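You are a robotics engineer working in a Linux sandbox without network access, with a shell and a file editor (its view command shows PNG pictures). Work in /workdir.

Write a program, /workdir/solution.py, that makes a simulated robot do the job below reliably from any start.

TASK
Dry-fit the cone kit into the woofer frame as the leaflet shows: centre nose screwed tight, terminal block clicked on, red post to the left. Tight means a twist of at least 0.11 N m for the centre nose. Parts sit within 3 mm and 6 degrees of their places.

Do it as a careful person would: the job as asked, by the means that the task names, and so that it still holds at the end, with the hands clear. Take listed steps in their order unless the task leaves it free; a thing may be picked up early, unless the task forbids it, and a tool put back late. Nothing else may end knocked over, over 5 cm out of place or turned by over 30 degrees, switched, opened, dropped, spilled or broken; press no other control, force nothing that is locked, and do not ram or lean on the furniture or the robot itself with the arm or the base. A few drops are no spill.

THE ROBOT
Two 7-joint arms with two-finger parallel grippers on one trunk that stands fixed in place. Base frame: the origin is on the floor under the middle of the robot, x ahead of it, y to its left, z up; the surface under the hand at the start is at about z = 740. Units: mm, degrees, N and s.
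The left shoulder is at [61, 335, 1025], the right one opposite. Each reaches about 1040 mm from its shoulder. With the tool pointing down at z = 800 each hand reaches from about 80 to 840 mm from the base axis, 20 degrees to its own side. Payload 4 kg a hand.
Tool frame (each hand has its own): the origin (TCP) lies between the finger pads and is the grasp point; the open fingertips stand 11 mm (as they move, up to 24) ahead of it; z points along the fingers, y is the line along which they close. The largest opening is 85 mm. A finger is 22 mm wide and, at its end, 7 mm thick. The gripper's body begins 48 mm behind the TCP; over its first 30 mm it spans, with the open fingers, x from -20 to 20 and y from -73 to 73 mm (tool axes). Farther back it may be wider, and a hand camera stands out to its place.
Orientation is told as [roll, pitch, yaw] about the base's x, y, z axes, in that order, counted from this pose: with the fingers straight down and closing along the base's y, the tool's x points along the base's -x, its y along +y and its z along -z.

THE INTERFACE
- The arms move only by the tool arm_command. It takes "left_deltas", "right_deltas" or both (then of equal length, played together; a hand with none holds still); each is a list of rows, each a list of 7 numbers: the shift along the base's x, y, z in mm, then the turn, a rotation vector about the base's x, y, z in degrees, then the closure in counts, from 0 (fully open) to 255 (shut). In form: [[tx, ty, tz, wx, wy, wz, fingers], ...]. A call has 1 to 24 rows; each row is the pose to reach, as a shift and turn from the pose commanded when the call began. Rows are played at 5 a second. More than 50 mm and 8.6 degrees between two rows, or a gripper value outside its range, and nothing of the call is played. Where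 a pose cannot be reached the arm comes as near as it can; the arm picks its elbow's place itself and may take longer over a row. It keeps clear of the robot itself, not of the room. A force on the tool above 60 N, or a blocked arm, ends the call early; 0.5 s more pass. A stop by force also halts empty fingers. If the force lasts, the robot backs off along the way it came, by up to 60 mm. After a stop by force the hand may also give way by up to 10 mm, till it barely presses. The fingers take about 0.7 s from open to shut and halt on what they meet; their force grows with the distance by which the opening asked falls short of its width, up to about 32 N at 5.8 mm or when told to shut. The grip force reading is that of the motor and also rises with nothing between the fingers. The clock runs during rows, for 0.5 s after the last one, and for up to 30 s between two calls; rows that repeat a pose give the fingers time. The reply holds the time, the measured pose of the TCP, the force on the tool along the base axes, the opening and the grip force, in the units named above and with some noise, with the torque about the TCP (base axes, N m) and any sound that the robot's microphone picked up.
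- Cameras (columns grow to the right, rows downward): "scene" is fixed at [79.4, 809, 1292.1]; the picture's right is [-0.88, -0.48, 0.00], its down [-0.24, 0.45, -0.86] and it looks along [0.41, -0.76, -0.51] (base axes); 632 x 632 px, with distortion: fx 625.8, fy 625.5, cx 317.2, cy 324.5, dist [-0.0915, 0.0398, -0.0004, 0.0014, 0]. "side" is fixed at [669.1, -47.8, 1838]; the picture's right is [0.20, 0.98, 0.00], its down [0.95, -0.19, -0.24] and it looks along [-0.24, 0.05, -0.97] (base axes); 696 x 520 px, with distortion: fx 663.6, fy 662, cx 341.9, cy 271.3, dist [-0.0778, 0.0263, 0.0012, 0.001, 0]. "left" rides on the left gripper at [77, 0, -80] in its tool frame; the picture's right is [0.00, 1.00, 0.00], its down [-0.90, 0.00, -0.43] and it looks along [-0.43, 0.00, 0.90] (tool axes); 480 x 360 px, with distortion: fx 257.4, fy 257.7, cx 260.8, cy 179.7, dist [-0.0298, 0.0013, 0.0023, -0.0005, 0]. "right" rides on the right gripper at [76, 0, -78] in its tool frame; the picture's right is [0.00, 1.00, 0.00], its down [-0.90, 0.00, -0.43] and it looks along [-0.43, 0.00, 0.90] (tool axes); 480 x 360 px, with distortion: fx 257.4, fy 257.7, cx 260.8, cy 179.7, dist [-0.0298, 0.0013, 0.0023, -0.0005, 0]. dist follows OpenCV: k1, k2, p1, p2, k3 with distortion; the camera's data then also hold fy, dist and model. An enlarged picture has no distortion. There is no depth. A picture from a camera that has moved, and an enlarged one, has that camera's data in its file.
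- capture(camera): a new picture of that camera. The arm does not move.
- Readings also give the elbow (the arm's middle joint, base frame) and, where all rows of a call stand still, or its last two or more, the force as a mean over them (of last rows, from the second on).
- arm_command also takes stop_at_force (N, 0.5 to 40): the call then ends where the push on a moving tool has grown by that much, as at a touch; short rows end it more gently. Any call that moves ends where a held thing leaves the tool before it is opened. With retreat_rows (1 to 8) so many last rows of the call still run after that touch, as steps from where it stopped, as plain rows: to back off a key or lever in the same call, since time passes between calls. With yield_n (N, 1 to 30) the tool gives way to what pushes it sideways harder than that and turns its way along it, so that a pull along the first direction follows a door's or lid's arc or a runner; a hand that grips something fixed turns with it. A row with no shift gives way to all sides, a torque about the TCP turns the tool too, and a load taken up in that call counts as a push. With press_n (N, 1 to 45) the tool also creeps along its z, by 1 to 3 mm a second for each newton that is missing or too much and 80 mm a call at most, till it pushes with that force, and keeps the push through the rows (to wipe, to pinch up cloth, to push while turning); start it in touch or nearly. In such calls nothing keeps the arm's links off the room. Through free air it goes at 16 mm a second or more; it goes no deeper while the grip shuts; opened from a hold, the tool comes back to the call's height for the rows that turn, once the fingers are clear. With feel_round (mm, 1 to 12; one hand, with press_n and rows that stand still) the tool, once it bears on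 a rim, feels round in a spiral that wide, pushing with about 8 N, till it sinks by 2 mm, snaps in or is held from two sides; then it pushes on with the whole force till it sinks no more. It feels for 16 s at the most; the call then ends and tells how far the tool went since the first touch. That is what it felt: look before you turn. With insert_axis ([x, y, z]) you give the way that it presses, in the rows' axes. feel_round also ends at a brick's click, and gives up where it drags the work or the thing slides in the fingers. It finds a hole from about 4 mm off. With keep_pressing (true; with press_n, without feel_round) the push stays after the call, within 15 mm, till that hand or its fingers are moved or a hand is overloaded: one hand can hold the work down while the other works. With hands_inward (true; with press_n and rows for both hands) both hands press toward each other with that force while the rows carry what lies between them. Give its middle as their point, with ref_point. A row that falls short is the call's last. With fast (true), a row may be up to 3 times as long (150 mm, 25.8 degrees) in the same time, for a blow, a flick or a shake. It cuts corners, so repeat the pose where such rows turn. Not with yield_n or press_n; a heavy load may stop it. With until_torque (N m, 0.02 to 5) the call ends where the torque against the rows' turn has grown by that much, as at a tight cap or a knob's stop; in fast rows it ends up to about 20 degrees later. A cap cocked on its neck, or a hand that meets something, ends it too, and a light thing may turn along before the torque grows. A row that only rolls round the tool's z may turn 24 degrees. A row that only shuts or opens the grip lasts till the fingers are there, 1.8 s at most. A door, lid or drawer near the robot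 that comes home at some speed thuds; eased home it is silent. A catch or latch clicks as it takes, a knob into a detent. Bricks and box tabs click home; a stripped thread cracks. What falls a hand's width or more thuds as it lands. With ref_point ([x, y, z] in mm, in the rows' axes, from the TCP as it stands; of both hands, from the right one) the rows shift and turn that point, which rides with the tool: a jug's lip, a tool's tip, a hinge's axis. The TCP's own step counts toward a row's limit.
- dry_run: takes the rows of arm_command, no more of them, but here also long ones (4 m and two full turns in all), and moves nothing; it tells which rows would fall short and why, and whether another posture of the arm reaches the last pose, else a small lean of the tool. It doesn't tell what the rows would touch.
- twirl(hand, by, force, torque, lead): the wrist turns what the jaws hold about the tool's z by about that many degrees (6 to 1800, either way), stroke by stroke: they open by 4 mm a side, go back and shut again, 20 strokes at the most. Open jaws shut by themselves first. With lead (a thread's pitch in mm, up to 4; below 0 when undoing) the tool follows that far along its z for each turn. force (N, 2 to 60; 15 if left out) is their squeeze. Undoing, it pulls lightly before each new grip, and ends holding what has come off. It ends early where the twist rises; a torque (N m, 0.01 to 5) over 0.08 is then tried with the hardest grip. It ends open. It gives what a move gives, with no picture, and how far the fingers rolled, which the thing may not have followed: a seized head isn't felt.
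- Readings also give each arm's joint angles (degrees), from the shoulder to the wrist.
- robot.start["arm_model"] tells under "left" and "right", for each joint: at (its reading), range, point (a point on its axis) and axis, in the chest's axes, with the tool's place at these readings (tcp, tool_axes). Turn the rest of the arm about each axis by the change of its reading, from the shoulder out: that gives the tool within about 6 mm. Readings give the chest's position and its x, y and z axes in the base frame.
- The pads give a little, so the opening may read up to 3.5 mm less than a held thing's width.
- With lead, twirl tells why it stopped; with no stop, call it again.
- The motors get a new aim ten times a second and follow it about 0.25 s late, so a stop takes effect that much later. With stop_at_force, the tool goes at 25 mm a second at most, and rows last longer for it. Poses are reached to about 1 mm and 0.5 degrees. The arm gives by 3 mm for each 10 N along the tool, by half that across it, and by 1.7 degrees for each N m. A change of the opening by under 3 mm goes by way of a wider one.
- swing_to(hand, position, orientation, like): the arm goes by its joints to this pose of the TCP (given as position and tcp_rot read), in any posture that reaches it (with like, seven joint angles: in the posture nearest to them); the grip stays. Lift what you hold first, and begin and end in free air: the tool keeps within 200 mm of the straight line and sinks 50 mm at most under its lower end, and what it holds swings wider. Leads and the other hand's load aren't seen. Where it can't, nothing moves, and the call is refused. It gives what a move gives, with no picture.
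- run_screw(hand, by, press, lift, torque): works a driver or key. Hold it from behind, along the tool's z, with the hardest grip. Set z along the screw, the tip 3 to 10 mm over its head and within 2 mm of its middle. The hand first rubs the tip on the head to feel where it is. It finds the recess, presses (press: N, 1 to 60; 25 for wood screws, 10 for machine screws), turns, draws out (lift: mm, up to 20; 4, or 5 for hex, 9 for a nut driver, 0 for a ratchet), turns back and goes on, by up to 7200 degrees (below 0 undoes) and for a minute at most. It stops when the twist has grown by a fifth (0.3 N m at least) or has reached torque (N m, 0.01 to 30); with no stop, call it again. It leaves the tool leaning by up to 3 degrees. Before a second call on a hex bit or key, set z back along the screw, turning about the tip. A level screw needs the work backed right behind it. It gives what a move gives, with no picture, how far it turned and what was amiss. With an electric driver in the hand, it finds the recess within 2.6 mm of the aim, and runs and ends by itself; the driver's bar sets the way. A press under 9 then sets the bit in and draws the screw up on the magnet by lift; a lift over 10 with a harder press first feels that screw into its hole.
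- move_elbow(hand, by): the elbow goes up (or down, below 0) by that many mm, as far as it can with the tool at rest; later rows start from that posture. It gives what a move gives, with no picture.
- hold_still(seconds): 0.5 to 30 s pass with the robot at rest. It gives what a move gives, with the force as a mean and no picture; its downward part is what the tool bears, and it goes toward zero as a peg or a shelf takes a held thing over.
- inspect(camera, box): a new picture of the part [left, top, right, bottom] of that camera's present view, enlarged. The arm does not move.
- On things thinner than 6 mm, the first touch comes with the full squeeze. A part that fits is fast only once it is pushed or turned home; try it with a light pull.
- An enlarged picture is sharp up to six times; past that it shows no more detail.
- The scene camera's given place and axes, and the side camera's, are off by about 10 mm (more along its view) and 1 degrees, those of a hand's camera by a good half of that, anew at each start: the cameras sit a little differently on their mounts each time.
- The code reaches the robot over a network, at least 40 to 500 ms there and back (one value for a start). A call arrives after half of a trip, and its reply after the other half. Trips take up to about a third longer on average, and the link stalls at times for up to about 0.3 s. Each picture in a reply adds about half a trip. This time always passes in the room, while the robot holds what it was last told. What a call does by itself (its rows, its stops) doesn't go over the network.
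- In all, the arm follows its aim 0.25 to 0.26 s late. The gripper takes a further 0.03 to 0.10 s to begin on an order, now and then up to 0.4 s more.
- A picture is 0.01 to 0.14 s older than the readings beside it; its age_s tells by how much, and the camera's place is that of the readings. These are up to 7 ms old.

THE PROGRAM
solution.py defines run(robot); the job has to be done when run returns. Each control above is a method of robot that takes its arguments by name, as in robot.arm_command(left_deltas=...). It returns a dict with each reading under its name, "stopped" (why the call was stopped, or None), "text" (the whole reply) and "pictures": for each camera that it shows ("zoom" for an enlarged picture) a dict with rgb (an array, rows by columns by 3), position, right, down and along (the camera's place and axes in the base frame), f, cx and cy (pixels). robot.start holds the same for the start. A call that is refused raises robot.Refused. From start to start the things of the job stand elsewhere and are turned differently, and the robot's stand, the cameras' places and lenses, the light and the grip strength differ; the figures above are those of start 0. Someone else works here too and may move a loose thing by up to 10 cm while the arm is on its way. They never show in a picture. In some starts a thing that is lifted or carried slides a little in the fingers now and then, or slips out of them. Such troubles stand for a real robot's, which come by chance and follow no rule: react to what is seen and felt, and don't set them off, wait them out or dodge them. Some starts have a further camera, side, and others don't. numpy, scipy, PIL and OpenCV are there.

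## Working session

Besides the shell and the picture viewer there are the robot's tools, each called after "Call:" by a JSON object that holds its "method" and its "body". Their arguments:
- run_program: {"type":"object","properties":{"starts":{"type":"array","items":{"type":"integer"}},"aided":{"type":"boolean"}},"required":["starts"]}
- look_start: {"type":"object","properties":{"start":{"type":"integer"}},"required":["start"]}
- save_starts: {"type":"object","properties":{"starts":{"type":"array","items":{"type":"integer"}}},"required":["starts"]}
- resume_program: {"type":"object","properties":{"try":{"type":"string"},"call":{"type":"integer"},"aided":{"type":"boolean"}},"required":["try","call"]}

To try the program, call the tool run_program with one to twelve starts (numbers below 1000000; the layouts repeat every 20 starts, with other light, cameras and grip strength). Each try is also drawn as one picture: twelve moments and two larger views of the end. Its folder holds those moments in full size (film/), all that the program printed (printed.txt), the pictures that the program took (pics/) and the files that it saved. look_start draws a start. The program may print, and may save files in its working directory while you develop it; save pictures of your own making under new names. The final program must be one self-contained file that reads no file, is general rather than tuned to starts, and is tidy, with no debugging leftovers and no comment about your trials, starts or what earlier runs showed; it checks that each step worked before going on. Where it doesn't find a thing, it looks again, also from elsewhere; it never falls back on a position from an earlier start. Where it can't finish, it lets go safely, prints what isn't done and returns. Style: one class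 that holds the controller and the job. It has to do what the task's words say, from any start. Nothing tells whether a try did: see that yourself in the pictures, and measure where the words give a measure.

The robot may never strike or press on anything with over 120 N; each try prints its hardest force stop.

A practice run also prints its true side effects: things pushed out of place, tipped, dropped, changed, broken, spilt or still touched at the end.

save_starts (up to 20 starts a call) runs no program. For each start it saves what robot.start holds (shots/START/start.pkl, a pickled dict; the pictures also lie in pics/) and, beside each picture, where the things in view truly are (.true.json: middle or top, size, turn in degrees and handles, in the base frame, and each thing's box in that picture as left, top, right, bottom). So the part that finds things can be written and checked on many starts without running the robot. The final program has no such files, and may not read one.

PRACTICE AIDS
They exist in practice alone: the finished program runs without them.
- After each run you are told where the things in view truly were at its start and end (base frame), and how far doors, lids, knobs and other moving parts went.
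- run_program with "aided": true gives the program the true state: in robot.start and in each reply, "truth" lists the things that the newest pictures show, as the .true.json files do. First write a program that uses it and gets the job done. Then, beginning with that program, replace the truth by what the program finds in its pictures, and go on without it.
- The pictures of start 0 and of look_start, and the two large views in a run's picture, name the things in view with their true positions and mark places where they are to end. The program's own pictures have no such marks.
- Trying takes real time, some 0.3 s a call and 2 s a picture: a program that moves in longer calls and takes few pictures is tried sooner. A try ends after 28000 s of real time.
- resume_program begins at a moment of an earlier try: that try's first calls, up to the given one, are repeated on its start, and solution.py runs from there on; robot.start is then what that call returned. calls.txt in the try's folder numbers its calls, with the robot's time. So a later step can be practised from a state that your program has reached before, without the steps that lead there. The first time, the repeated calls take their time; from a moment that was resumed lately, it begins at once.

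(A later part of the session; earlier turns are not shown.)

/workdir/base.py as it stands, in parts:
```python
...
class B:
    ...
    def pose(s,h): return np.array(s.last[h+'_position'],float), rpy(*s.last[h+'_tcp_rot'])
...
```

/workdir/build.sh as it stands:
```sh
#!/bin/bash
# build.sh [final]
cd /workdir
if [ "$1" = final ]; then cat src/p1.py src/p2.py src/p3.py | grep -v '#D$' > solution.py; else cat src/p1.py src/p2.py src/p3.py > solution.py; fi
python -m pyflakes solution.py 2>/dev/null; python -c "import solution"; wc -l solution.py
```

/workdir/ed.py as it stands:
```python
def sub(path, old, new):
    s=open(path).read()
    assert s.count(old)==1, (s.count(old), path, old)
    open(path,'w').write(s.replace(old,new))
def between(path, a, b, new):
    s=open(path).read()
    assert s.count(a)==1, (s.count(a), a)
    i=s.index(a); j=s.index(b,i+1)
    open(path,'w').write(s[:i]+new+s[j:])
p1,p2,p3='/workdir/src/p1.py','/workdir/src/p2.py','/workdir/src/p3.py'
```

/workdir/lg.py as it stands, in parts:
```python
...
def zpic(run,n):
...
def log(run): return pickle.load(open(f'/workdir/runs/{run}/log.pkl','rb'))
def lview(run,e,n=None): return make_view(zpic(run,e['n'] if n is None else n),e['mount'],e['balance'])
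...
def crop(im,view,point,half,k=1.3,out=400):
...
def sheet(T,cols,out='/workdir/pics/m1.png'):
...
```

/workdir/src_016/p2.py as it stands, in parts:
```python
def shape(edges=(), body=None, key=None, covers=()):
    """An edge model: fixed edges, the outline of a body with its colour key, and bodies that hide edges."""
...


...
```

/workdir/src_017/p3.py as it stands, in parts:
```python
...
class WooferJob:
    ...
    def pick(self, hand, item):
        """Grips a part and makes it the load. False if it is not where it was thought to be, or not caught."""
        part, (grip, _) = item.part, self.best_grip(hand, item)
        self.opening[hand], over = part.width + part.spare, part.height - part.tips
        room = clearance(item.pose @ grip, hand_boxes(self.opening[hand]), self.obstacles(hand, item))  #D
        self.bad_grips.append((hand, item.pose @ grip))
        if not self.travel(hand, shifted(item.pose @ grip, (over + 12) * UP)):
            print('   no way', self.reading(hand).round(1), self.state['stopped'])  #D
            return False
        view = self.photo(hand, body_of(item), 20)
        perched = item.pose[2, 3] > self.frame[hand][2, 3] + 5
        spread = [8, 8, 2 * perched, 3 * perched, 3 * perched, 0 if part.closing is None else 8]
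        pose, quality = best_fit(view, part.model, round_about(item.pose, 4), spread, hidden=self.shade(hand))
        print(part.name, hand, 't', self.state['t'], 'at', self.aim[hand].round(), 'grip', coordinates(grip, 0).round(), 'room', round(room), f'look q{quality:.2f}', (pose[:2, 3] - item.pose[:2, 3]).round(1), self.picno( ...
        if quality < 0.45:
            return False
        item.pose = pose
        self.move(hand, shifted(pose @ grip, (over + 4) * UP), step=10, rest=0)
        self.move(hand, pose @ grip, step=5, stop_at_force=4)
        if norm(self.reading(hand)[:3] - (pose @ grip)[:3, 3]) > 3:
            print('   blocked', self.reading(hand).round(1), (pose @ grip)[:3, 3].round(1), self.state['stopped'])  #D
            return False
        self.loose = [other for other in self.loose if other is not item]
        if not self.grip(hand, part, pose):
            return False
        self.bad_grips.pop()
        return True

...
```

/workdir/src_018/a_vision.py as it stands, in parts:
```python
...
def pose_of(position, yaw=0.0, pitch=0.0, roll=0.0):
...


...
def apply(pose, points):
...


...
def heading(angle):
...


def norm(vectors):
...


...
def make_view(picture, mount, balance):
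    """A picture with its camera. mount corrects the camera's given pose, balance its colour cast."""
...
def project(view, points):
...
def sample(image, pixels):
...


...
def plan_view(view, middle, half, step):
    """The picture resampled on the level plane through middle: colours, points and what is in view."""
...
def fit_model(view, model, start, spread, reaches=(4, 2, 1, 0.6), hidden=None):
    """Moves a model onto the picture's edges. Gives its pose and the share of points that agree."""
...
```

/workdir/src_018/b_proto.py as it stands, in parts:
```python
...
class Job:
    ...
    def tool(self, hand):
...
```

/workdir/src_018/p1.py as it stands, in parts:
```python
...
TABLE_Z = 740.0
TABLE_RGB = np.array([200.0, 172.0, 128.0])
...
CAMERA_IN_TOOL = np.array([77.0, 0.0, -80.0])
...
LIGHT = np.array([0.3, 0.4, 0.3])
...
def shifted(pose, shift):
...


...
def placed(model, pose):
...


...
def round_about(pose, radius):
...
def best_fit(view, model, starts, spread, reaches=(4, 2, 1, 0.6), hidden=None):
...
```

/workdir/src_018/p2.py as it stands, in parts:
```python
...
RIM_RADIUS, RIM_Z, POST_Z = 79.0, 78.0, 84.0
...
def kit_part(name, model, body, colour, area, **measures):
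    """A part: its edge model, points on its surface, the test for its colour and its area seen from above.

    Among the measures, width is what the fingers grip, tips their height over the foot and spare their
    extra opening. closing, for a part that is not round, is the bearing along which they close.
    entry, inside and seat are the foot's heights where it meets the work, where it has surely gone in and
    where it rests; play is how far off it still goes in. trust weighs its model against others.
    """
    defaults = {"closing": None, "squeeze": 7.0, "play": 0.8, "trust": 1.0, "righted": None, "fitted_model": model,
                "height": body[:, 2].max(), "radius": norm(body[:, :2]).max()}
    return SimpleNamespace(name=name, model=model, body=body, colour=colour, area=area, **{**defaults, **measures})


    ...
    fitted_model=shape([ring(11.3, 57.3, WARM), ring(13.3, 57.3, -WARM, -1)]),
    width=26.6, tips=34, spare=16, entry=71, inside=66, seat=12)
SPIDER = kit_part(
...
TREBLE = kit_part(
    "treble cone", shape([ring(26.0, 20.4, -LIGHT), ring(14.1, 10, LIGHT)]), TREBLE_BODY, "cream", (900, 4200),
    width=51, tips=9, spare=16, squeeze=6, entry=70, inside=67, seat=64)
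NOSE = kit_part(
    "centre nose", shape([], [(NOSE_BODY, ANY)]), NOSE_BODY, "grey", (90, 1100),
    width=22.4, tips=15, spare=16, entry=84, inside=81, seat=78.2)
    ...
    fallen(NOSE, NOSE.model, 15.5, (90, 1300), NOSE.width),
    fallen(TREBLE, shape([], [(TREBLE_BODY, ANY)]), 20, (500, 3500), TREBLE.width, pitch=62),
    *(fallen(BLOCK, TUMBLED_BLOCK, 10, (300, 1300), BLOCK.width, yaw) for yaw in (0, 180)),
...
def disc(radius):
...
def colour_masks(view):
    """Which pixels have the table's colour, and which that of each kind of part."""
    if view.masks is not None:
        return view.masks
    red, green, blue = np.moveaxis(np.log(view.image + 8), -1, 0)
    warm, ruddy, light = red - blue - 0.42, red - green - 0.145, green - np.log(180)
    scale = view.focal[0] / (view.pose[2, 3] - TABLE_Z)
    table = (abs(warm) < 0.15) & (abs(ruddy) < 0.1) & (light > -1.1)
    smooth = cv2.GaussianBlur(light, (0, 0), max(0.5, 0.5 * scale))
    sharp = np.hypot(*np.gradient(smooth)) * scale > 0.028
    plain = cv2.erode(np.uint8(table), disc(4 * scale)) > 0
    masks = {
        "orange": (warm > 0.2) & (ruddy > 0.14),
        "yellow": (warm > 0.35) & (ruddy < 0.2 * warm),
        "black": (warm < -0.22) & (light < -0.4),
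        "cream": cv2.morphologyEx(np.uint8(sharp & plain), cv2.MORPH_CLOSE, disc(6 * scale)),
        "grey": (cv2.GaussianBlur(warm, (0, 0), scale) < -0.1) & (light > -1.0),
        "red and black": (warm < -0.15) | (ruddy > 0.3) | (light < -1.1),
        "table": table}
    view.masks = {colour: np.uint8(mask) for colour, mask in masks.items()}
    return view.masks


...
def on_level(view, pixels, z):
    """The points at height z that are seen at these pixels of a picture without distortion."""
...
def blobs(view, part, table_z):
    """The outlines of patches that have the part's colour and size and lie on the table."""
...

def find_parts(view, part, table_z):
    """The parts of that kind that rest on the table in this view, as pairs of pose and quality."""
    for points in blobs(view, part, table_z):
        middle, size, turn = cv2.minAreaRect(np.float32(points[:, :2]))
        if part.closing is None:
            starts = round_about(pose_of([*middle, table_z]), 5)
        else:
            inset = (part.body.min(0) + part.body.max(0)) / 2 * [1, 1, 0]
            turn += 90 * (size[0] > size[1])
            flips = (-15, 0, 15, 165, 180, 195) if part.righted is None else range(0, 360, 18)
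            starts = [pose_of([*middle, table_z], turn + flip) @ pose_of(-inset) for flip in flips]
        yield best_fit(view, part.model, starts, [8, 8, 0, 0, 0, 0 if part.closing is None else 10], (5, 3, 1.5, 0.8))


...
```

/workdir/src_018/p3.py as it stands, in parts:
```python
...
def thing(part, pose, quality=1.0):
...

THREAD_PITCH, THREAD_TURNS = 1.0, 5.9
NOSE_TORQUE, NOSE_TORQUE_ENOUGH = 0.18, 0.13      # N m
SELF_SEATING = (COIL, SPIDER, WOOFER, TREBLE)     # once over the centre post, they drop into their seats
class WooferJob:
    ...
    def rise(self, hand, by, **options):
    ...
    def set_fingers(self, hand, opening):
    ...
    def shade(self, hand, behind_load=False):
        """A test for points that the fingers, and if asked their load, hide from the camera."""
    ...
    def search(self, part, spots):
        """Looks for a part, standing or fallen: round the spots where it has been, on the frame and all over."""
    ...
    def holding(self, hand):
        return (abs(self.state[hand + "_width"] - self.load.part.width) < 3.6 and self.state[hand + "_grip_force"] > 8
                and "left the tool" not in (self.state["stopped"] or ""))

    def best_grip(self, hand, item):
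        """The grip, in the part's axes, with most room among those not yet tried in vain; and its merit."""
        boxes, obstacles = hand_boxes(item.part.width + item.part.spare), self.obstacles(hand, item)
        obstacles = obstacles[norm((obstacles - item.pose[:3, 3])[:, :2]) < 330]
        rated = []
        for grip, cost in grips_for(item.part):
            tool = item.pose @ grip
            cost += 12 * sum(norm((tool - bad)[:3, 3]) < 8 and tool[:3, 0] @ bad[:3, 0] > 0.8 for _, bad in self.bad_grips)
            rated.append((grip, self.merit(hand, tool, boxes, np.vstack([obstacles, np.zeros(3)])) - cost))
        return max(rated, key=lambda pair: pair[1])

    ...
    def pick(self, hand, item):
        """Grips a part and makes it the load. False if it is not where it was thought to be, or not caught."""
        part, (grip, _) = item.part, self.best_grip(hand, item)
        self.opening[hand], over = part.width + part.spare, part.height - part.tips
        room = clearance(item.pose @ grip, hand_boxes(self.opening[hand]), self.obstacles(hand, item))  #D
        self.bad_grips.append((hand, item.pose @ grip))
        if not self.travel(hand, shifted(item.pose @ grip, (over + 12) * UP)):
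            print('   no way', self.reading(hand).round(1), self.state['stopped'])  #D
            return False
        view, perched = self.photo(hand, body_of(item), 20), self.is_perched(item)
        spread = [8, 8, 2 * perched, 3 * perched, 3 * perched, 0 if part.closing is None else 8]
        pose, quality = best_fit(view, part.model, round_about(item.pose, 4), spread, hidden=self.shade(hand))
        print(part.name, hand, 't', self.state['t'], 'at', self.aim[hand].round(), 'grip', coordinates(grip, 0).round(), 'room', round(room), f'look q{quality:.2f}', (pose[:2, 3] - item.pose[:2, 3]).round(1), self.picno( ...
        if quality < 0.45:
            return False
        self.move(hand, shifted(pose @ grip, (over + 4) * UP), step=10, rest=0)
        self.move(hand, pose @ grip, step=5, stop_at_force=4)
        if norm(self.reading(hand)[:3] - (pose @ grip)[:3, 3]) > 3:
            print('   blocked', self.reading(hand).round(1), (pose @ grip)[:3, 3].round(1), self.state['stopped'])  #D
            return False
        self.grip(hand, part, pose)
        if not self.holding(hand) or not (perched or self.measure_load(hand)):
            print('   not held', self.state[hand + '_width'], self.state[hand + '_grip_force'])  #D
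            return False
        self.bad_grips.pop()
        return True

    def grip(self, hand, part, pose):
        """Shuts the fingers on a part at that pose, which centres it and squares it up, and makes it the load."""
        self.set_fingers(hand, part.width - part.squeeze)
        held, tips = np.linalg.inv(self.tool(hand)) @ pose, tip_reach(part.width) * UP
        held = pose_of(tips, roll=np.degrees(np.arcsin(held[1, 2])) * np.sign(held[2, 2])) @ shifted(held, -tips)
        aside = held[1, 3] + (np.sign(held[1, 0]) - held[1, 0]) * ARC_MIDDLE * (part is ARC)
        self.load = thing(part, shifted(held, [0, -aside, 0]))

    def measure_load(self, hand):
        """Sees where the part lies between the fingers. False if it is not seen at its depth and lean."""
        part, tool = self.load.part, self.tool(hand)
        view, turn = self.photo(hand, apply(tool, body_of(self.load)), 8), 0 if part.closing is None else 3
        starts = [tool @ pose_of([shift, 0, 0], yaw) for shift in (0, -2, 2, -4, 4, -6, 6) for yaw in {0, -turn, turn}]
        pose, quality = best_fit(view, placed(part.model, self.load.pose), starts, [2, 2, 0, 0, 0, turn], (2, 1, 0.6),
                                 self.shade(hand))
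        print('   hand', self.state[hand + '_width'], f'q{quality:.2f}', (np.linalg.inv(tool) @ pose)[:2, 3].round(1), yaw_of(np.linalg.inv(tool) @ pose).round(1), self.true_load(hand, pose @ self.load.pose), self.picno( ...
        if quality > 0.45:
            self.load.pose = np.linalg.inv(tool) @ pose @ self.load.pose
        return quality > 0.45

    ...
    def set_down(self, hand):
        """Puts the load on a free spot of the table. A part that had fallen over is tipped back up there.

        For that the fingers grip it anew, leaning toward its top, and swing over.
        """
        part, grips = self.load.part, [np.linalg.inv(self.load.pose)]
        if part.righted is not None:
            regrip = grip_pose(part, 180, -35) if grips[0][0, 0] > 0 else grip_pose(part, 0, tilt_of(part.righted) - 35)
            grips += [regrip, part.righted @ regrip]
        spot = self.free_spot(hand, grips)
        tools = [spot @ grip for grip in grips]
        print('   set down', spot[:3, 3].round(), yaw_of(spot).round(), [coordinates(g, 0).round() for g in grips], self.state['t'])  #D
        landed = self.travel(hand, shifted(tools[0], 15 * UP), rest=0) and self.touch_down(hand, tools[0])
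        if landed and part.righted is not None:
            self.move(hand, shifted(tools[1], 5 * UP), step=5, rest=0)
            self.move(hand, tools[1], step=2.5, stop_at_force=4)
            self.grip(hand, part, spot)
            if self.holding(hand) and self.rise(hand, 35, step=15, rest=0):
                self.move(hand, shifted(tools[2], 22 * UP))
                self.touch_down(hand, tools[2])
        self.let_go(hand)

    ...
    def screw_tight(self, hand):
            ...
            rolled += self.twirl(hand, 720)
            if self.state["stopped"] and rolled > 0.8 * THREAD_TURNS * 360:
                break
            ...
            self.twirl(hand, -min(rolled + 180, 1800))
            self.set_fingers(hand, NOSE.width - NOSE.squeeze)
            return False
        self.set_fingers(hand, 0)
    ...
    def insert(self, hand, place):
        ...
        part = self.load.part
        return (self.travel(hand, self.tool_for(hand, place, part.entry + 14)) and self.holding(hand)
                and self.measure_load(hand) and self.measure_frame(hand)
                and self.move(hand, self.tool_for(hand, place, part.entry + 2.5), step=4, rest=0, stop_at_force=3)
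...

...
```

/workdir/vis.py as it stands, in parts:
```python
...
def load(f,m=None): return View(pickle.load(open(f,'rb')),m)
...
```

```bash
cd /workdir && cut -c1-200 runs/018_start21/printed.txt | tail -60; grep -h "   hand" runs/018_start29/printed.txt | cut -c1-100
```

```text
centre nose right t 226.1 at [ 684. -199.  817.  -90.    0.    0.] grip [  0.   0.  39. -90.   0.   0.] room 37 look q0.74 [ 1.  -0.9] #38
   hand 22.4 q0.90 [-0.7  1. ] 0.0 ['true [ 0. -1. -1.] tilt 0'] #39
   hand 22.3 q0.98 [ 2. -0.] -0.0 ['true [-1. -1.  2.] tilt 0'] #40
   frame q0.90 [-0.1  0. ] -0.2 yaw -90 #41
   probe [0. 0.] [0.2, 0.6, -0.0, 79.7] 22.3 
   lower [0.2, 0.6, -0.0, 79.7] 22.3 
   twirl 292.1 720.0 [ 480.    59.4  857.3 -270.1   -0.5   -0.8] 78.4 None
   twirl 349.6 720.0 [ 480.3   59.3  853.6 -270.7   -0.7    0.4] 74.7 None
   twirl 414.6 683.0 [ 480.5   59.5  851.5 -202.8    0.8    0.7] 72.6 the twist at the wrist rose to the torque asked for
   tighten -1.5 [0.03, 0.02, 0.0] 22.9 72.8 stopped in row 4 (right hand): the torque grew by the amount asked; th 
   check centre q0.82 [-0.  0.] -0.0 True frame q0.91 [ 0.2 -0.9] -1.0 #42
   => (True, True) 426.1 [('centre', 480, 60, 833, -162, 0)] [-457.  144.]
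gasket arc right t 437.0 at [ 428. -371.  786. -282.   -0.    0.] grip [  0.   0.  29. -90.   0.   0.] room 75 look q0.97 [0.3 0.1] #43
   hand 13.3 q0.98 [-0.3  0. ] -2.1 ['true [ 1.  0. -0.] tilt 1'] #44
   hand 12.7 q0.95 [ 3.1 -0. ] -1.7 ['true [ 1.  0. -1.] tilt 1'] #45
   frame q0.81 [0.8 0.4] 0.2 yaw -273 #46
   probe [0. 0.] [-0.3, -0.2, 0.1, 74.9] 12.7 
   check gasket q0.77 [-1.1 -0.6] -1.6 True frame q0.91 [-0.6 -0.2] -1.1 #47
   => (True, True) 460.2 [('gasket', 420, 61, 820, 88, 0)] [-457.  144.]
gasket arc right t 470.6 at [ 552. -336.  786. -266.    0.    0.] grip [ 0.  0. 29. 90.  0.  0.] room 113 look q0.00 [0. 0.] #48
   => MISSED 472.7 [('gasket', 420, 61, 820, 88, 0), ('gasket', 365, -259, 745, -159, 0), ('gasket', 506, -382, 745, -88, 0), ('gasket', 484, -95, 745, -129, 0)] [-457.  144.]
   search gasket arc [ 552. -336.  740.] [(array([ 368., -266.]), -69, 0, 1.0), (array([ 491., -100.]), -39, 0, 1.0), (array([ 514., -382.]), 2, 0, 1.0)] #49
gasket arc right t 490.8 at [ 368. -266.  786. -159.   -0.    0.] grip [  0.   0.  29. -90.   0.   0.] room 108 look q0.94 [1.1 0. ] #50
   hand 13.2 q0.93 [-0.1  0.9] 0.0 ['true [-1. -1. -0.] tilt 0'] #51
   hand 13.2 q0.96 [ 0.1 -0.2] -0.1 ['true [-1. -0. -0.] tilt 1'] #52
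   frame q0.98 [0.  0.5] -0.0 yaw -181 #53
   probe [0. 0.] [0.4, 0.4, 0.2, 75.0] 13.2 
   check gasket q0.90 [-0.5  0.7] 0.3 True frame q0.90 [-0.  -0.2] -1.3 #54
   => (True, True) 513.6 [('gasket', 420, 61, 820, 88, 0), ('gasket', 479, -1, 820, 179, 0)] [-457.  144.]
gasket arc right t 521.7 at [ 491. -100.  786. -129.    0.    0.] grip [  0.   0.  29. -90.   0.   0.] room 30 look q0.99 [ 0.6 -0.4] #55
   hand 13.0 q0.91 [-0.   1.2] -1.4 ['true [-0. -2. -0.] tilt 1'] #56
   hand 12.9 q0.98 [3.7 0.4] -1.5 ['true [-1. -1.  1.] tilt 1'] #57
   frame q0.97 [-0.3 -0.4] -0.3 yaw -92 #58
   probe [0. 0.] [-0.2, 0.0, 0.2, 75.8] 12.9 
   check gasket q0.89 [-0.5 -1. ] -0.8 True frame q0.87 [0.4 0.3] -1.2 #59
   => (True, True) 542.3 [('gasket', 419, 61, 820, 88, 0), ('gasket', 479, -1, 820, 179, 0), ('gasket', 541, 58, 820, -91, 0)] [-457.  144.]
gasket arc right t 552.7 at [ 514. -382.  786.  -88.    0.    0.] grip [  0.   0.  29. -90.   0.   0.] room 162 look q0.99 [0.9 0.1] #60
   hand 13.3 q0.92 [0.  1.6] -0.1 ['true [-0. -2. -0.] tilt 0'] #61
   hand 13.3 q0.93 [-0.9 -0.3] -0.0 ['true [ 0. -1. -0.] tilt 1'] #62
   frame q0.96 [ 0.3 -0.5] -0.2 yaw -1 #63
   probe [0. 0.] [-0.1, 0.6, -0.2, 75.1] 13.3 
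   ELBOW right 575.3 [ 355.8 -156.8 1263. ] 31 [321.4, -129.3, 1290.1] [-0.9  0.1  0.3 -0.2  0.3  0.1] None
   check gasket q0.67 [-1.  -0.4] -0.7 True frame q0.86 [-0.2  0.8] -1.2 #64
   => (True, True) 579.1 [('gasket', 419, 61, 820, 88, 0), ('gasket', 479, -2, 820, 179, 0), ('gasket', 482, 121, 820, -2, 0), ('gasket', 541, 58, 820, -91, 0)] [-457.  144.]
terminal block right t 588.7 at [ 712. -280.  796. -117.    0.   -0.] grip [   0.    0.   28. -180.    0.    0.] room 88 look q0.98 [ 0.2 -1.2] #65
   hand 32.0 q0.92 [-0.4  1.1] -0.1 ['true [-1. -1. -1.] tilt 0'] #66
   STOP right 598.2 [ 549.5 -109.9  903.8 -148.8    0.3    0.2] 25.0 stopped in row 9 (right hand): the held thing left the tool; the commanded pose is now the measured one thud
   => MISSED 600.0 [('termin', 773, -85, 753, 40, 0)] [-457.  144.]
   search terminal block [ 713. -280.  740.] [] #67
   search terminal block [ 550. -110.  904.] [] #68
   perched q0.28 [-96.5  -0.1  73.2] 17.4 #69
   search terminal block [ 713. -280.  740.] [] #70
   search terminal block [ 550. -110.  904.] [] #71
   search all terminal block [] #79
   perched q0.28 [-92.   -0.9  67.2] 4.7 #80
   search terminal block [ 713. -280.  740.] [] #81
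   search terminal block [ 550. -110.  904.] [] #82
   search all terminal block [] #90
   perched q0.29 [-96.9   0.   72.6] 16.5 #91
Stopped: the terminal block was not found. Not done: terminal block.
   hand 25.5 q0.90 [-0.1 -1.2] 0.0 ['true [ 0.  1. -0.] tilt 0'] #19
   hand 25.5 q0.93 [-0. -0.] -0.0 ['true [ 0.  2. -0.] tilt 0'] #20
   hand 32.8 q0.74 [ 0.  -0.8] -0.0 ['true [ 1.  1. -0.] tilt 0'] #24
   hand 32.8 q0.68 [0.4 0.1] -0.0 ['true [ 1.  1. -1.] tilt 0'] #25
   hand 33.0 q0.77 [ 0.1 -0.8] 0.0 ['true [-0.  1.  0.] tilt 0'] #29
   hand 33.0 q0.91 [ 0.2 -0.2] 0.0 ['true [-0.  1.  0.] tilt 0'] #30
   hand 50.2 q0.94 [-0.1 -1.3] 0.0 ['true [-1.  1.  0.] tilt 0'] #34
   hand 50.2 q0.96 [0.1 0.3] 0.0 ['true [-1.  1. -0.] tilt 0'] #35
   hand 22.7 q0.97 [-1.1 -0.2] 0.0 ['true [ 1.  0. -1.] tilt 0'] #39
   hand 22.7 q0.90 [0.9 0. ] -0.0 ['true [ 0. -0. -0.] tilt 0'] #40
   hand 13.4 q1.00 [0.1 0.1] -0.0 ['true [-1. -0. -0.] tilt 0'] #44
   hand 13.4 q0.91 [-0.3  0.3] 0.5 ['true [-0. -0. -0.] tilt 0'] #45
   hand 12.9 q0.95 [-0.2 -1.1] 0.7 ['true [ 0.  1. -0.] tilt 0'] #49
   hand 12.9 q0.86 [-0.1  0.6] -0.2 ['true [ 1.  0. -1.] tilt 1'] #50
   hand 13.2 q1.00 [-0.1  0.5] -0.0 ['true [ 0. -1. -0.] tilt 0'] #54
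   hand 13.2 q1.00 [ 1.6 -0.7] 0.3 ['true [-1.  0. -1.] tilt 1'] #55
   hand 13.1 q0.91 [-0.2 -0.7] 1.6 ['true [ 1.  1. -0.] tilt 1'] #59
   hand 12.9 q0.87 [ 2.  -0.5] 0.1 ['true [-1.  1. -1.] tilt 1'] #60
   hand 32.2 q0.95 [-0.2  0.7] -0.2 ['true [ 1. -1. -1.] tilt 0'] #64
   hand 32.2 q0.88 [0.6 0.3] -0.2 ['true [ 0. -1. -0.] tilt 0'] #65
```

```bash
cd /workdir && ls runs/018_start21; head -c 1500 runs/018_start21/calls.txt; echo; tail -n 75 runs/018_start21/calls.txt | head -40 | cut -c1-220
```

```text
calls.txt
film
film.png
log.pkl
pics
printed.txt
solution.py
1 0.9 s arm_command
2 4.7 s arm_command
3 5.5 s arm_command
4 9.3 s arm_command
5 10.4 s arm_command
6 10.5 s inspect
7 10.6 s inspect
8 13.6 s arm_command
9 13.7 s inspect
10 13.8 s inspect
11 16.1 s arm_command
12 18.2 s arm_command
13 19.5 s arm_command
14 19.6 s inspect
15 19.7 s inspect
16 22.7 s arm_command
17 22.8 s inspect
18 22.9 s inspect
19 30.5 s move_elbow
20 32.9 s arm_command
21 33.0 s inspect
22 35.7 s arm_command
23 35.8 s inspect
24 37.9 s move_elbow
25 42.3 s arm_command
26 42.4 s inspect
27 45.9 s arm_command
28 46.0 s inspect
29 50.4 s arm_command
30 50.5 s inspect
31 53.4 s arm_command
32 55.5 s arm_command
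33 58.6 s arm_command
34 58.7 s inspect
35 61.5 s arm_command
36 61.6 s inspect
37 66.4 s arm_command
38 66.5 s inspect
39 70.0 s arm_command
40 70.1 s inspect
41 74.5 s arm_command
42 74.6 s inspect
43 82.7 s arm_command
44 84.7 s arm_command
45 84.7 s inspect
46 85.7 s arm_command
47 87.7 s arm_command
48 89.2 s arm_command
49 89.3 s inspect
50 91.2 s arm_command
51 93.2 s arm_command
52 95.0 s arm_command
53 95.0 s inspect
54 95.3 s inspect
55 96.7 s arm_command
56 97.6 s arm_command
57 100.0 s arm_command
58 102.4 s arm_command
59 103.4 s arm_command
60 105.4 s arm_command
61 106.4 s arm_command
62 108.0 s arm_command
63 111.5 s arm_command
64 111.6 s inspect
65 114.0 s arm_command
66 115.9 s arm_command
67 119.8 s arm_command
68 119.8 s inspect
69 120.9 s arm_command
70 122.2 s arm_command
71 123.9 s arm_command
72 124.0 s inspect
73 125.9 s arm_
261 579.1 s arm_command
262 579.2 s inspect
263 582.0 s arm_command
264 584.1 s arm_command
265 588.7 s arm_command
266 588.8 s inspect
267 589.8 s arm_command
268 591.4 s arm_command
269 593.2 s arm_command
270 593.3 s inspect
271 595.6 s arm_command
272 598.2 s arm_command
273 599.2 s arm_command
274 600.0 s arm_command
275 600.0 s capture
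276 604.3 s arm_command
277 604.4 s inspect
278 607.4 s arm_command
279 607.5 s inspect
280 610.8 s arm_command
281 610.8 s inspect
282 615.5 s arm_command
283 619.5 s arm_command
284 619.6 s inspect
285 622.6 s arm_command
286 622.7 s inspect
287 627.9 s arm_command
288 630.3 s arm_command
289 631.0 s arm_command
290 634.4 s arm_command
291 638.2 s arm_command
292 639.4 s arm_command
293 639.5 s inspect
294 639.6 s inspect
295 642.6 s arm_command
296 642.8 s inspect
297 642.9 s inspect
298 645.2 s arm_command
299 647.3 s arm_command
300 648.8 s arm_command
```

```bash
cd /workdir && cat > t2.py <<'EOF'
from lg import *
import re,os
def survey_views(run):
    L=log(run); m={e['hand']:(e['mount'],e['balance']) for e in L}
    txt=open(f'runs/{run}/printed.txt').read()
    V=[]
    for n in range(8):
        h='left' if n<4 else 'right'
        mt=np.array(eval(re.search(r'MOUNT %s (\[.*?\])'%h,txt).group(1)))
        p=zpic(run,n)
        V.append((h,p,mt))
    out=[]
    for h in('left','right'):
        vs=[make_view(p,mt,np.ones(3)) for hh,p,mt in V if hh==h]
        table=[plan_view(v,np.array([500,v.pose[1,3],TABLE_Z]),130,6) for v in vs]
        bal=TABLE_RGB/np.median(np.vstack([c[s] for c,_,s in table]),0)
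        out+=[make_view(p,mt,bal) for hh,p,mt in V if hh==h]
    return out
if __name__=='__main__':
  for run in sorted(os.listdir('runs')):
    if run[:3] not in('016','017','018'): continue
    try: V=survey_views(run)
    except Exception as e: print(run,e); continue
    r=[(i,*p[:2,3].round().astype(int).tolist(),round(float(q),2)) for i,v in enumerate(V) for p,q in find_parts(v,TREBLE,TABLE_Z) if q>0.35]
    print(run,r)
EOF
python t2.py
```

```text
016_start10 [(5, 634, -258, 1.0), (7, 634, -257, 1.0)]
016_start11 [(6, 598, -122, 1.0), (7, 599, -122, 1.0)]
016_start12 [(4, 481, -184, 1.0), (5, 481, -184, 1.0), (6, 481, -183, 0.98), (7, 481, -183, 1.0)]
016_start13 [(6, 584, -120, 1.0), (7, 584, -120, 1.0)]
016_start4 [(2, 563, 5, 1.0), (3, 563, 5, 0.99), (6, 562, 3, 1.0), (7, 562, 3, 1.0)]
016_start6 [(4, 495, -221, 1.0), (5, 495, -221, 1.0), (6, 495, -220, 1.0), (7, 495, -220, 0.97)]
016_start8 [(2, 576, -21, 1.0), (3, 576, -21, 1.0), (6, 577, -19, 1.0), (7, 577, -19, 1.0)]
016_start9 [(2, 617, -55, 1.0), (3, 617, -55, 1.0), (7, 617, -57, 1.0)]
017_start0 [(2, 549, -84, 1.0), (3, 549, -84, 1.0), (6, 548, -85, 1.0), (7, 548, -86, 1.0)]
017_start1 [(2, 576, -84, 1.0), (3, 576, -84, 1.0), (6, 578, -84, 1.0), (7, 578, -84, 1.0)]
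017_start10 [(5, 634, -258, 1.0), (7, 633, -257, 1.0)]
017_start13 [(6, 584, -121, 1.0), (7, 584, -121, 1.0)]
017_start2 [(6, 549, -129, 1.0), (7, 550, -129, 1.0)]
017_start4 [(2, 563, 4, 0.97), (3, 563, 5, 0.99), (6, 562, 3, 1.0), (7, 562, 3, 0.99)]
017_start6 [(4, 496, -222, 1.0), (5, 496, -222, 1.0), (6, 495, -220, 0.98), (7, 495, -220, 0.99)]
017_start9 [(2, 617, -55, 1.0), (3, 617, -55, 0.98), (7, 617, -57, 1.0)]
018_start21 [(2, 576, -84, 1.0), (3, 576, -84, 1.0), (6, 577, -83, 1.0), (7, 577, -83, 1.0)]
018_start26 [(4, 494, -221, 1.0), (5, 494, -221, 1.0), (6, 494, -220, 0.97), (7, 494, -220, 0.96)]
018_start29 [(2, 618, -55, 1.0), (3, 618, -55, 1.0), (7, 617, -57, 1.0)]
018_start3 [(6, 529, -119, 1.0), (7, 529, -119, 0.99)]
018_start30 [(5, 634, -257, 1.0), (7, 634, -256, 1.0)]
018_start33 [(6, 585, -120, 1.0), (7, 585, -120, 1.0)]
018_start5 [(6, 502, -116, 1.0)]
018_start7 [(4, 457, -219, 1.0), (5, 457, -219, 1.0), (6, 457, -218, 0.96), (7, 457, -218, 0.99)]
```

```bash
cd /workdir && cat > t3.py <<'EOF'
from t2 import *
T=[]
for run,i,xy in (('018_start5',7,(502,-116)),('018_start5',2,(502,-116)),('018_start3',2,(529,-119)),('016_start9',6,(617,-55)),('018_start33',2,(585,-120)),('017_start2',3,(549,-129))):
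    v=survey_views(run)[i]; m=colour_masks(v)['cream']; s=v.focal[0]/(v.pose[2,3]-TABLE_Z)
    o=cv2.morphologyEx(cv2.morphologyEx(m,cv2.MORPH_CLOSE,disc(10*s)),cv2.MORPH_OPEN,disc(12*s))
    p=np.array([*xy,750.])
    im=np.clip(v.image,0,255).astype(np.uint8)[...,::-1]
    print(run,i,project(v,p),v.image.shape,s)
    for a in (im,np.dstack([m*255,o*255,m*0])):
        T.append(crop(a.copy(),v,p,90,k=1,out=250))
sheet(T,4)
EOF
python t3.py
```

```text
018_start5 7 [156.1  227.62] (358, 480, 3) 0.7843817995098209
018_start5 2 [370.02  12.33] (358, 480, 3) 0.7804086293243151
018_start3 2 [347.4   10.73] (358, 480, 3) 0.7868576954479972
016_start9 6 [472.5  178.11] (358, 480, 3) 0.7705864799111068
018_start33 2 [295.48  13.96] (358, 480, 3) 0.7791879220099892
017_start2 3 [108.86  -8.25] (358, 480, 3) 0.8024130594293003
```

View /workdir/pics/m1.png

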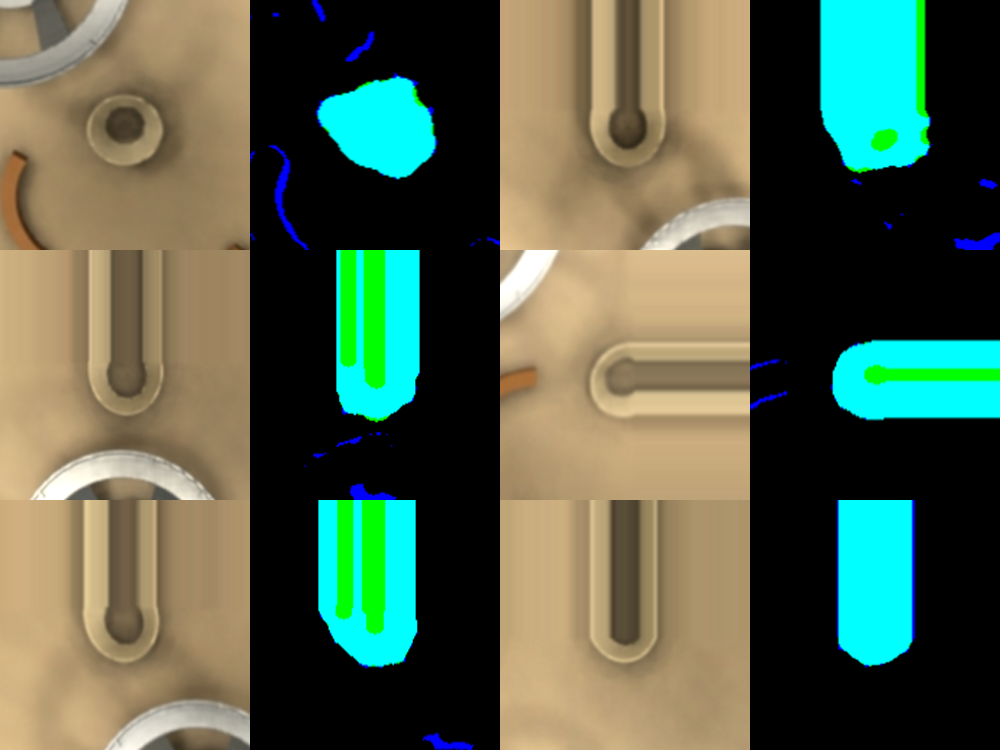

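```bash
cd /workdir && cat > e1.py <<'EOF'
from ed import *
sub(p2,'''        "cream": cv2.morphologyEx(np.uint8(sharp & plain), cv2.MORPH_CLOSE, disc(6 * scale)),
''','''        "cream": cv2.morphologyEx(patterned, cv2.MORPH_OPEN, disc(12 * scale)),
''')
sub(p2,'''    masks = {
        "orange"''','''    patterned = cv2.morphologyEx(np.uint8(sharp & plain), cv2.MORPH_CLOSE, disc(9 * scale))
    masks = {
        "orange"''')
sub(p2,'"cream", (900, 4200)','"cream", (900, 7000)')
sub(p2,'20, (500, 3500), TREBLE.width','20, (500, 5000), TREBLE.width')
sub(p2,'''            starts = round_about(pose_of([*middle, table_z]), 5)
''','''            starts = round_about(pose_of([*middle, table_z]), max(5, max(size) / 2 - part.radius - 6))
''')
EOF
python e1.py && cat > t3.py <<'EOF'
from t2 import *
import time
t=time.time()
for run in sorted(os.listdir('runs')):
    if run[:3] not in('016','017','018'): continue
    V=survey_views(run)
    r=[(i,*p[:2,3].round().astype(int).tolist(),round(float(q),2)) for i,v in enumerate(V) for p,q in find_parts(v,TREBLE,TABLE_Z) if q>0.35]
    s=[]
    for e in log(run):
        if e['tag']=='search' and not any(n=='treble cone' for n,_ in e['fitted']):
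            v=lview(run,e); s.append((e['n'],[(*p[:2,3].round().astype(int).tolist(),round(float(q),2)) for p,q in find_parts(v,TREBLE,TABLE_Z) if q>0.35]))
    print(run,r,'|',s)
print(time.time()-t)
EOF
python t3.py
```

```text
016_start10 [(5, 634, -258, 1.0), (7, 634, -257, 1.0)] | []
016_start11 [(6, 598, -122, 1.0), (7, 599, -122, 1.0)] | []
016_start12 [(4, 481, -184, 1.0), (5, 481, -184, 1.0), (6, 481, -183, 0.98), (7, 481, -183, 1.0)] | []
016_start13 [(6, 584, -120, 1.0), (7, 584, -120, 1.0)] | []
016_start4 [(2, 563, 5, 1.0), (6, 562, 3, 1.0)] | []
016_start6 [(4, 495, -221, 1.0), (5, 495, -221, 1.0), (6, 495, -220, 1.0), (7, 495, -220, 0.97)] | []
016_start8 [(2, 576, -21, 1.0), (3, 576, -21, 1.0), (6, 577, -19, 1.0), (7, 577, -19, 1.0)] | []
016_start9 [(2, 617, -55, 1.0), (3, 617, -55, 1.0), (7, 617, -57, 1.0)] | []
017_start0 [(2, 549, -84, 1.0), (3, 549, -84, 1.0), (6, 548, -85, 1.0), (7, 548, -86, 1.0)] | []
017_start1 [(2, 576, -84, 1.0), (3, 576, -84, 1.0), (6, 578, -84, 1.0), (7, 578, -84, 1.0)] | []
017_start10 [(5, 634, -258, 1.0), (7, 633, -257, 1.0)] | []
017_start13 [(6, 584, -121, 1.0), (7, 584, -121, 1.0)] | []
017_start2 [(6, 549, -129, 1.0), (7, 550, -129, 1.0)] | [(34, [(556, -70, 0.99)]), (35, [(556, -69, 0.97)]), (43, [(557, -67, 1.0)])]
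017_start4 [] | []
017_start6 [(4, 496, -222, 1.0), (5, 496, -222, 1.0), (6, 495, -220, 0.98), (7, 495, -220, 0.99)] | []
017_start9 [(2, 617, -55, 1.0), (3, 617, -55, 0.98), (7, 617, -57, 1.0)] | []
018_start21 [(2, 576, -84, 1.0), (3, 576, -84, 1.0), (6, 577, -83, 1.0), (7, 577, -83, 1.0)] | []
018_start26 [(4, 494, -221, 1.0), (5, 494, -221, 1.0), (6, 494, -220, 0.97), (7, 494, -220, 0.97)] | []
018_start29 [(2, 618, -55, 1.0), (3, 618, -55, 1.0), (7, 617, -57, 1.0)] | []
018_start3 [(6, 529, -119, 1.0), (7, 529, -119, 0.99)] | [(29, []), (37, [(530, -120, 1.0)]), (38, [(530, -120, 1.0)]), (40, [(530, -120, 1.0)]), (41, []), (49, [(530, -119, 1.0)])]
018_start30 [(5, 634, -257, 1.0), (7, 634, -256, 1.0)] | [(20, [])]
018_start33 [(6, 585, -120, 1.0), (7, 585, -120, 1.0)] | []
018_start5 [(6, 502, -116, 1.0), (7, 502, -116, 1.0)] | []
018_start7 [(4, 457, -219, 1.0), (5, 457, -219, 1.0), (6, 457, -218, 0.96), (7, 457, -218, 0.99)] | []
15.936433792114258
```

```bash
cd /workdir && cp src_018/p2.py src/p2.py && cat > e1.py <<'EOF'
from ed import *
sub(p2,'''def find_parts(view, part, table_z):
    """The parts of that kind that rest on the table in this view, as pairs of pose and quality."""
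    for points in blobs(view, part, table_z):
''','''def pale_discs(view, part, table_z):
    """The outlines of discs of the part's size that have the table's colour but are a little lighter."""
    middle = on_level(view, np.array(view.image.shape[1::-1]) / 2, table_z + part.height)
    colours, points, seen = plan_view(view, middle, 400, 1.5)
    table = sample(colour_masks(view)["table"], project(view, points))
    slopes = np.gradient(np.log(colours @ LIGHT + 8))
    offsets = np.meshgrid(*[np.arange(-30, 31, 1.5)] * 2, indexing="ij")
    band = abs(np.hypot(*offsets) - part.radius) < 1.2
    score = -sum(cv2.filter2D(seen * table * slope / (np.hypot(*slopes) + 0.02), -1, band * offset / band.sum())
                 for slope, offset in zip(slopes, offsets)) / part.radius
    for spot in points[(score > 0.3) & (score == cv2.dilate(score, disc(15)))]:
        yield spot + part.radius * heading(np.arange(0, 360, 30.0))


def find_parts(view, part, table_z):
    """The parts of that kind that rest on the table in this view, as pairs of pose and quality."""
    for points in (pale_discs if part is TREBLE else blobs)(view, part, table_z):
''')
EOF
python e1.py && python t3.py
```

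```text
016_start10 [(5, 634, -258, 1.0), (6, 634, -257, 1.0), (7, 634, -257, 1.0)] | []
016_start11 [(2, 597, -122, 1.0), (3, 597, -122, 1.0), (6, 598, -122, 1.0), (7, 599, -122, 1.0)] | []
016_start12 [(4, 481, -184, 1.0), (5, 481, -184, 1.0), (6, 481, -183, 0.98), (7, 481, -183, 1.0)] | []
016_start13 [(2, 586, -121, 1.0), (3, 586, -122, 1.0), (6, 584, -120, 1.0), (7, 584, -120, 1.0)] | []
016_start4 [(2, 563, 5, 1.0), (3, 563, 5, 0.99), (6, 562, 3, 1.0), (7, 562, 3, 1.0)] | []
016_start6 [(4, 495, -221, 1.0), (5, 495, -221, 1.0), (6, 495, -220, 1.0), (7, 495, -220, 0.98)] | []
016_start8 [(2, 576, -21, 1.0), (3, 576, -21, 1.0), (6, 577, -19, 1.0), (7, 577, -19, 1.0)] | []
016_start9 [(2, 617, -55, 1.0), (3, 617, -55, 1.0), (6, 616, -57, 1.0), (7, 617, -57, 1.0)] | []
017_start0 [(2, 549, -84, 1.0), (3, 549, -84, 1.0), (6, 548, -85, 1.0), (7, 548, -86, 1.0)] | []
017_start1 [(2, 576, -84, 1.0), (3, 576, -84, 1.0), (6, 578, -84, 1.0), (7, 578, -84, 1.0)] | []
017_start10 [(5, 634, -258, 1.0), (6, 633, -256, 1.0), (7, 633, -257, 1.0)] | []
017_start13 [(2, 586, -121, 1.0), (3, 586, -121, 1.0), (6, 584, -121, 1.0), (7, 584, -121, 1.0)] | []
017_start2 [(2, 549, -131, 1.0), (3, 549, -131, 1.0), (4, 549, -130, 1.0), (6, 549, -129, 1.0), (7, 550, -129, 1.0)] | [(34, [(556, -70, 0.99)]), (35, [(556, -69, 0.97)]), (43, [(557, -67, 1.0)])]
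017_start4 [(2, 563, 4, 0.97), (3, 563, 5, 1.0), (6, 562, 3, 1.0), (7, 562, 3, 0.99)] | []
017_start6 [(4, 496, -222, 1.0), (5, 496, -222, 1.0), (6, 495, -220, 0.98), (7, 495, -220, 0.99)] | []
017_start9 [(2, 617, -55, 1.0), (3, 617, -55, 0.98), (6, 617, -57, 1.0), (7, 617, -57, 1.0)] | []
018_start21 [(2, 576, -84, 1.0), (3, 576, -84, 1.0), (6, 577, -83, 1.0), (7, 577, -83, 1.0)] | []
018_start26 [(4, 494, -221, 1.0), (5, 494, -221, 1.0), (6, 494, -220, 0.97), (7, 494, -220, 0.96)] | []
018_start29 [(2, 618, -55, 1.0), (3, 618, -55, 1.0), (6, 617, -57, 1.0), (7, 617, -57, 1.0)] | []
018_start3 [(2, 528, -119, 1.0), (3, 528, -119, 1.0), (6, 529, -119, 1.0), (7, 529, -119, 0.99)] | [(29, []), (37, [(530, -120, 1.0)]), (38, [(530, -120, 1.0)]), (40, [(530, -120, 1.0)]), (41, [(530, -120, 1.0)]), (49, [(530, -119, 1.0)])]
018_start30 [(5, 634, -257, 1.0), (6, 634, -256, 1.0), (7, 634, -256, 1.0)] | [(20, [])]
018_start33 [(2, 585, -122, 1.0), (3, 585, -122, 1.0), (6, 585, -120, 1.0), (7, 585, -120, 1.0)] | []
018_start5 [(2, 500, -115, 1.0), (3, 500, -115, 1.0), (6, 502, -116, 1.0), (7, 502, -116, 1.0)] | []
018_start7 [(4, 457, -219, 1.0), (5, 457, -219, 1.0), (6, 457, -218, 0.96), (7, 457, -218, 0.99)] | []
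109.30486726760864
```

```bash
cd /workdir && cat > e1.py <<'EOF'
from ed import *
sub(p2,'"closing": None, "squeeze": 7.0, "play"','"closing": None, "play"')
sub(p2,'spare=16, squeeze=6, entry=70','spare=16, entry=70')
sub(p2,'width=26.6, tips=34','width=26.1, tips=34')
sub(p2,'width=51, tips=9','width=50.6, tips=9')
sub(p3,'''THREAD_PITCH, THREAD_TURNS = 1.0, 5.9
''','''GENTLE, FIRM = 3.0, 7.5                           # by how much the opening falls short: to carry, to push
THREAD_PITCH, THREAD_TURNS = 1.0, 5.9
''')
sub(p3,'''        return (abs(self.state[hand + "_width"] - self.load.part.width) < 3.6 and self.state[hand + "_grip_force"] > 8
                and "left the tool" not in (self.state["stopped"] or ""))
''','''        width = self.state[hand + "_width"]
        return (abs(width - self.load.part.width) < 3.6 and width > self.opening[hand] + 1.2
                and "left the tool" not in (self.state["stopped"] or ""))

    def squeeze(self, hand, by):
        """Sets how hard the load is held. True if it is."""
        self.set_fingers(hand, self.load.part.width - by)
        print('   squeeze', by, self.state[hand + '_width'], self.state[hand + '_grip_force'], end='')  #D
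        return self.holding(hand)
''')
sub(p3,'''            cost += 12 * sum(norm((tool - bad)[:3, 3]) < 8 and tool[:3, 0] @ bad[:3, 0] > 0.8 for _, bad in self.bad_grips)
''','''            tries = sum(norm((tool - bad)[:3, 3]) < 8 and tool[:3, 0] @ bad[:3, 0] > 0.8 for _, bad in self.bad_grips)
            sight = norm((apply(tool, 0.7 * CAMERA_IN_TOOL) - self.frame[hand][:3, 3])[:2])
            cost += 12 * tries + 7 * (sight < RIM_RADIUS + 0.7 * item.part.radius)
''')
sub(p3,'''        self.grip(hand, part, pose)
        if not self.holding(hand) or not (perched or self.measure_load(hand)):
''','''        if not self.grip(hand, part, pose):
''')
sub(p3,'''        """Shuts the fingers on a part at that pose, which centres it and squares it up, and makes it the load."""
        self.set_fingers(hand, part.width - part.squeeze)
''','''        """Makes the part at that pose the load; the fingers centre it and square it up. True if they hold it."""
''')
sub(p3,'''        self.load = thing(part, shifted(held, [0, -aside, 0]))
''','''        self.load = thing(part, shifted(held, [0, -aside, 0]))
        return self.squeeze(hand, GENTLE)
''')
sub(p3,'''        pose, quality = best_fit(view, placed(part.model, self.load.pose), starts, [2, 2, 0, 0, 0, turn], (2, 1, 0.6),
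                                 self.shade(hand))
''','''        model, hidden = placed(part.model, self.load.pose), self.shade(hand)
        fits = [fit_model(view, model, start, [2, 2, 0, 0, 0, turn], (2, 1, 0.6), hidden) for start in starts]
        pose, quality = max(fits, key=lambda fit: fit[1] - 0.025 * norm((fit[0] - tool)[:3, 3]))
''')
sub(p3,'''            self.grip(hand, part, spot)
            if self.holding(hand) and self.rise(hand, 35, step=15, rest=0):
''','''            if self.grip(hand, part, spot) and self.rise(hand, 35, step=15, rest=0):
''')
sub(p3,'''        part, grips = self.load.part, [np.linalg.inv(self.load.pose)]
        if part.righted''','''        part, grips = self.load.part, [np.linalg.inv(self.load.pose)]
        self.opening[hand] = part.width - GENTLE
        if part.righted''')
sub(p3,'''            self.set_fingers(hand, NOSE.width - NOSE.squeeze)
''','''            self.squeeze(hand, FIRM)
''')
sub(p3,'''part.entry + 14)) and self.holding(hand)
''','''part.entry + 14)) and self.squeeze(hand, FIRM)
''')
EOF
python e1.py && ./build.sh
```

```text
1412 solution.py
```

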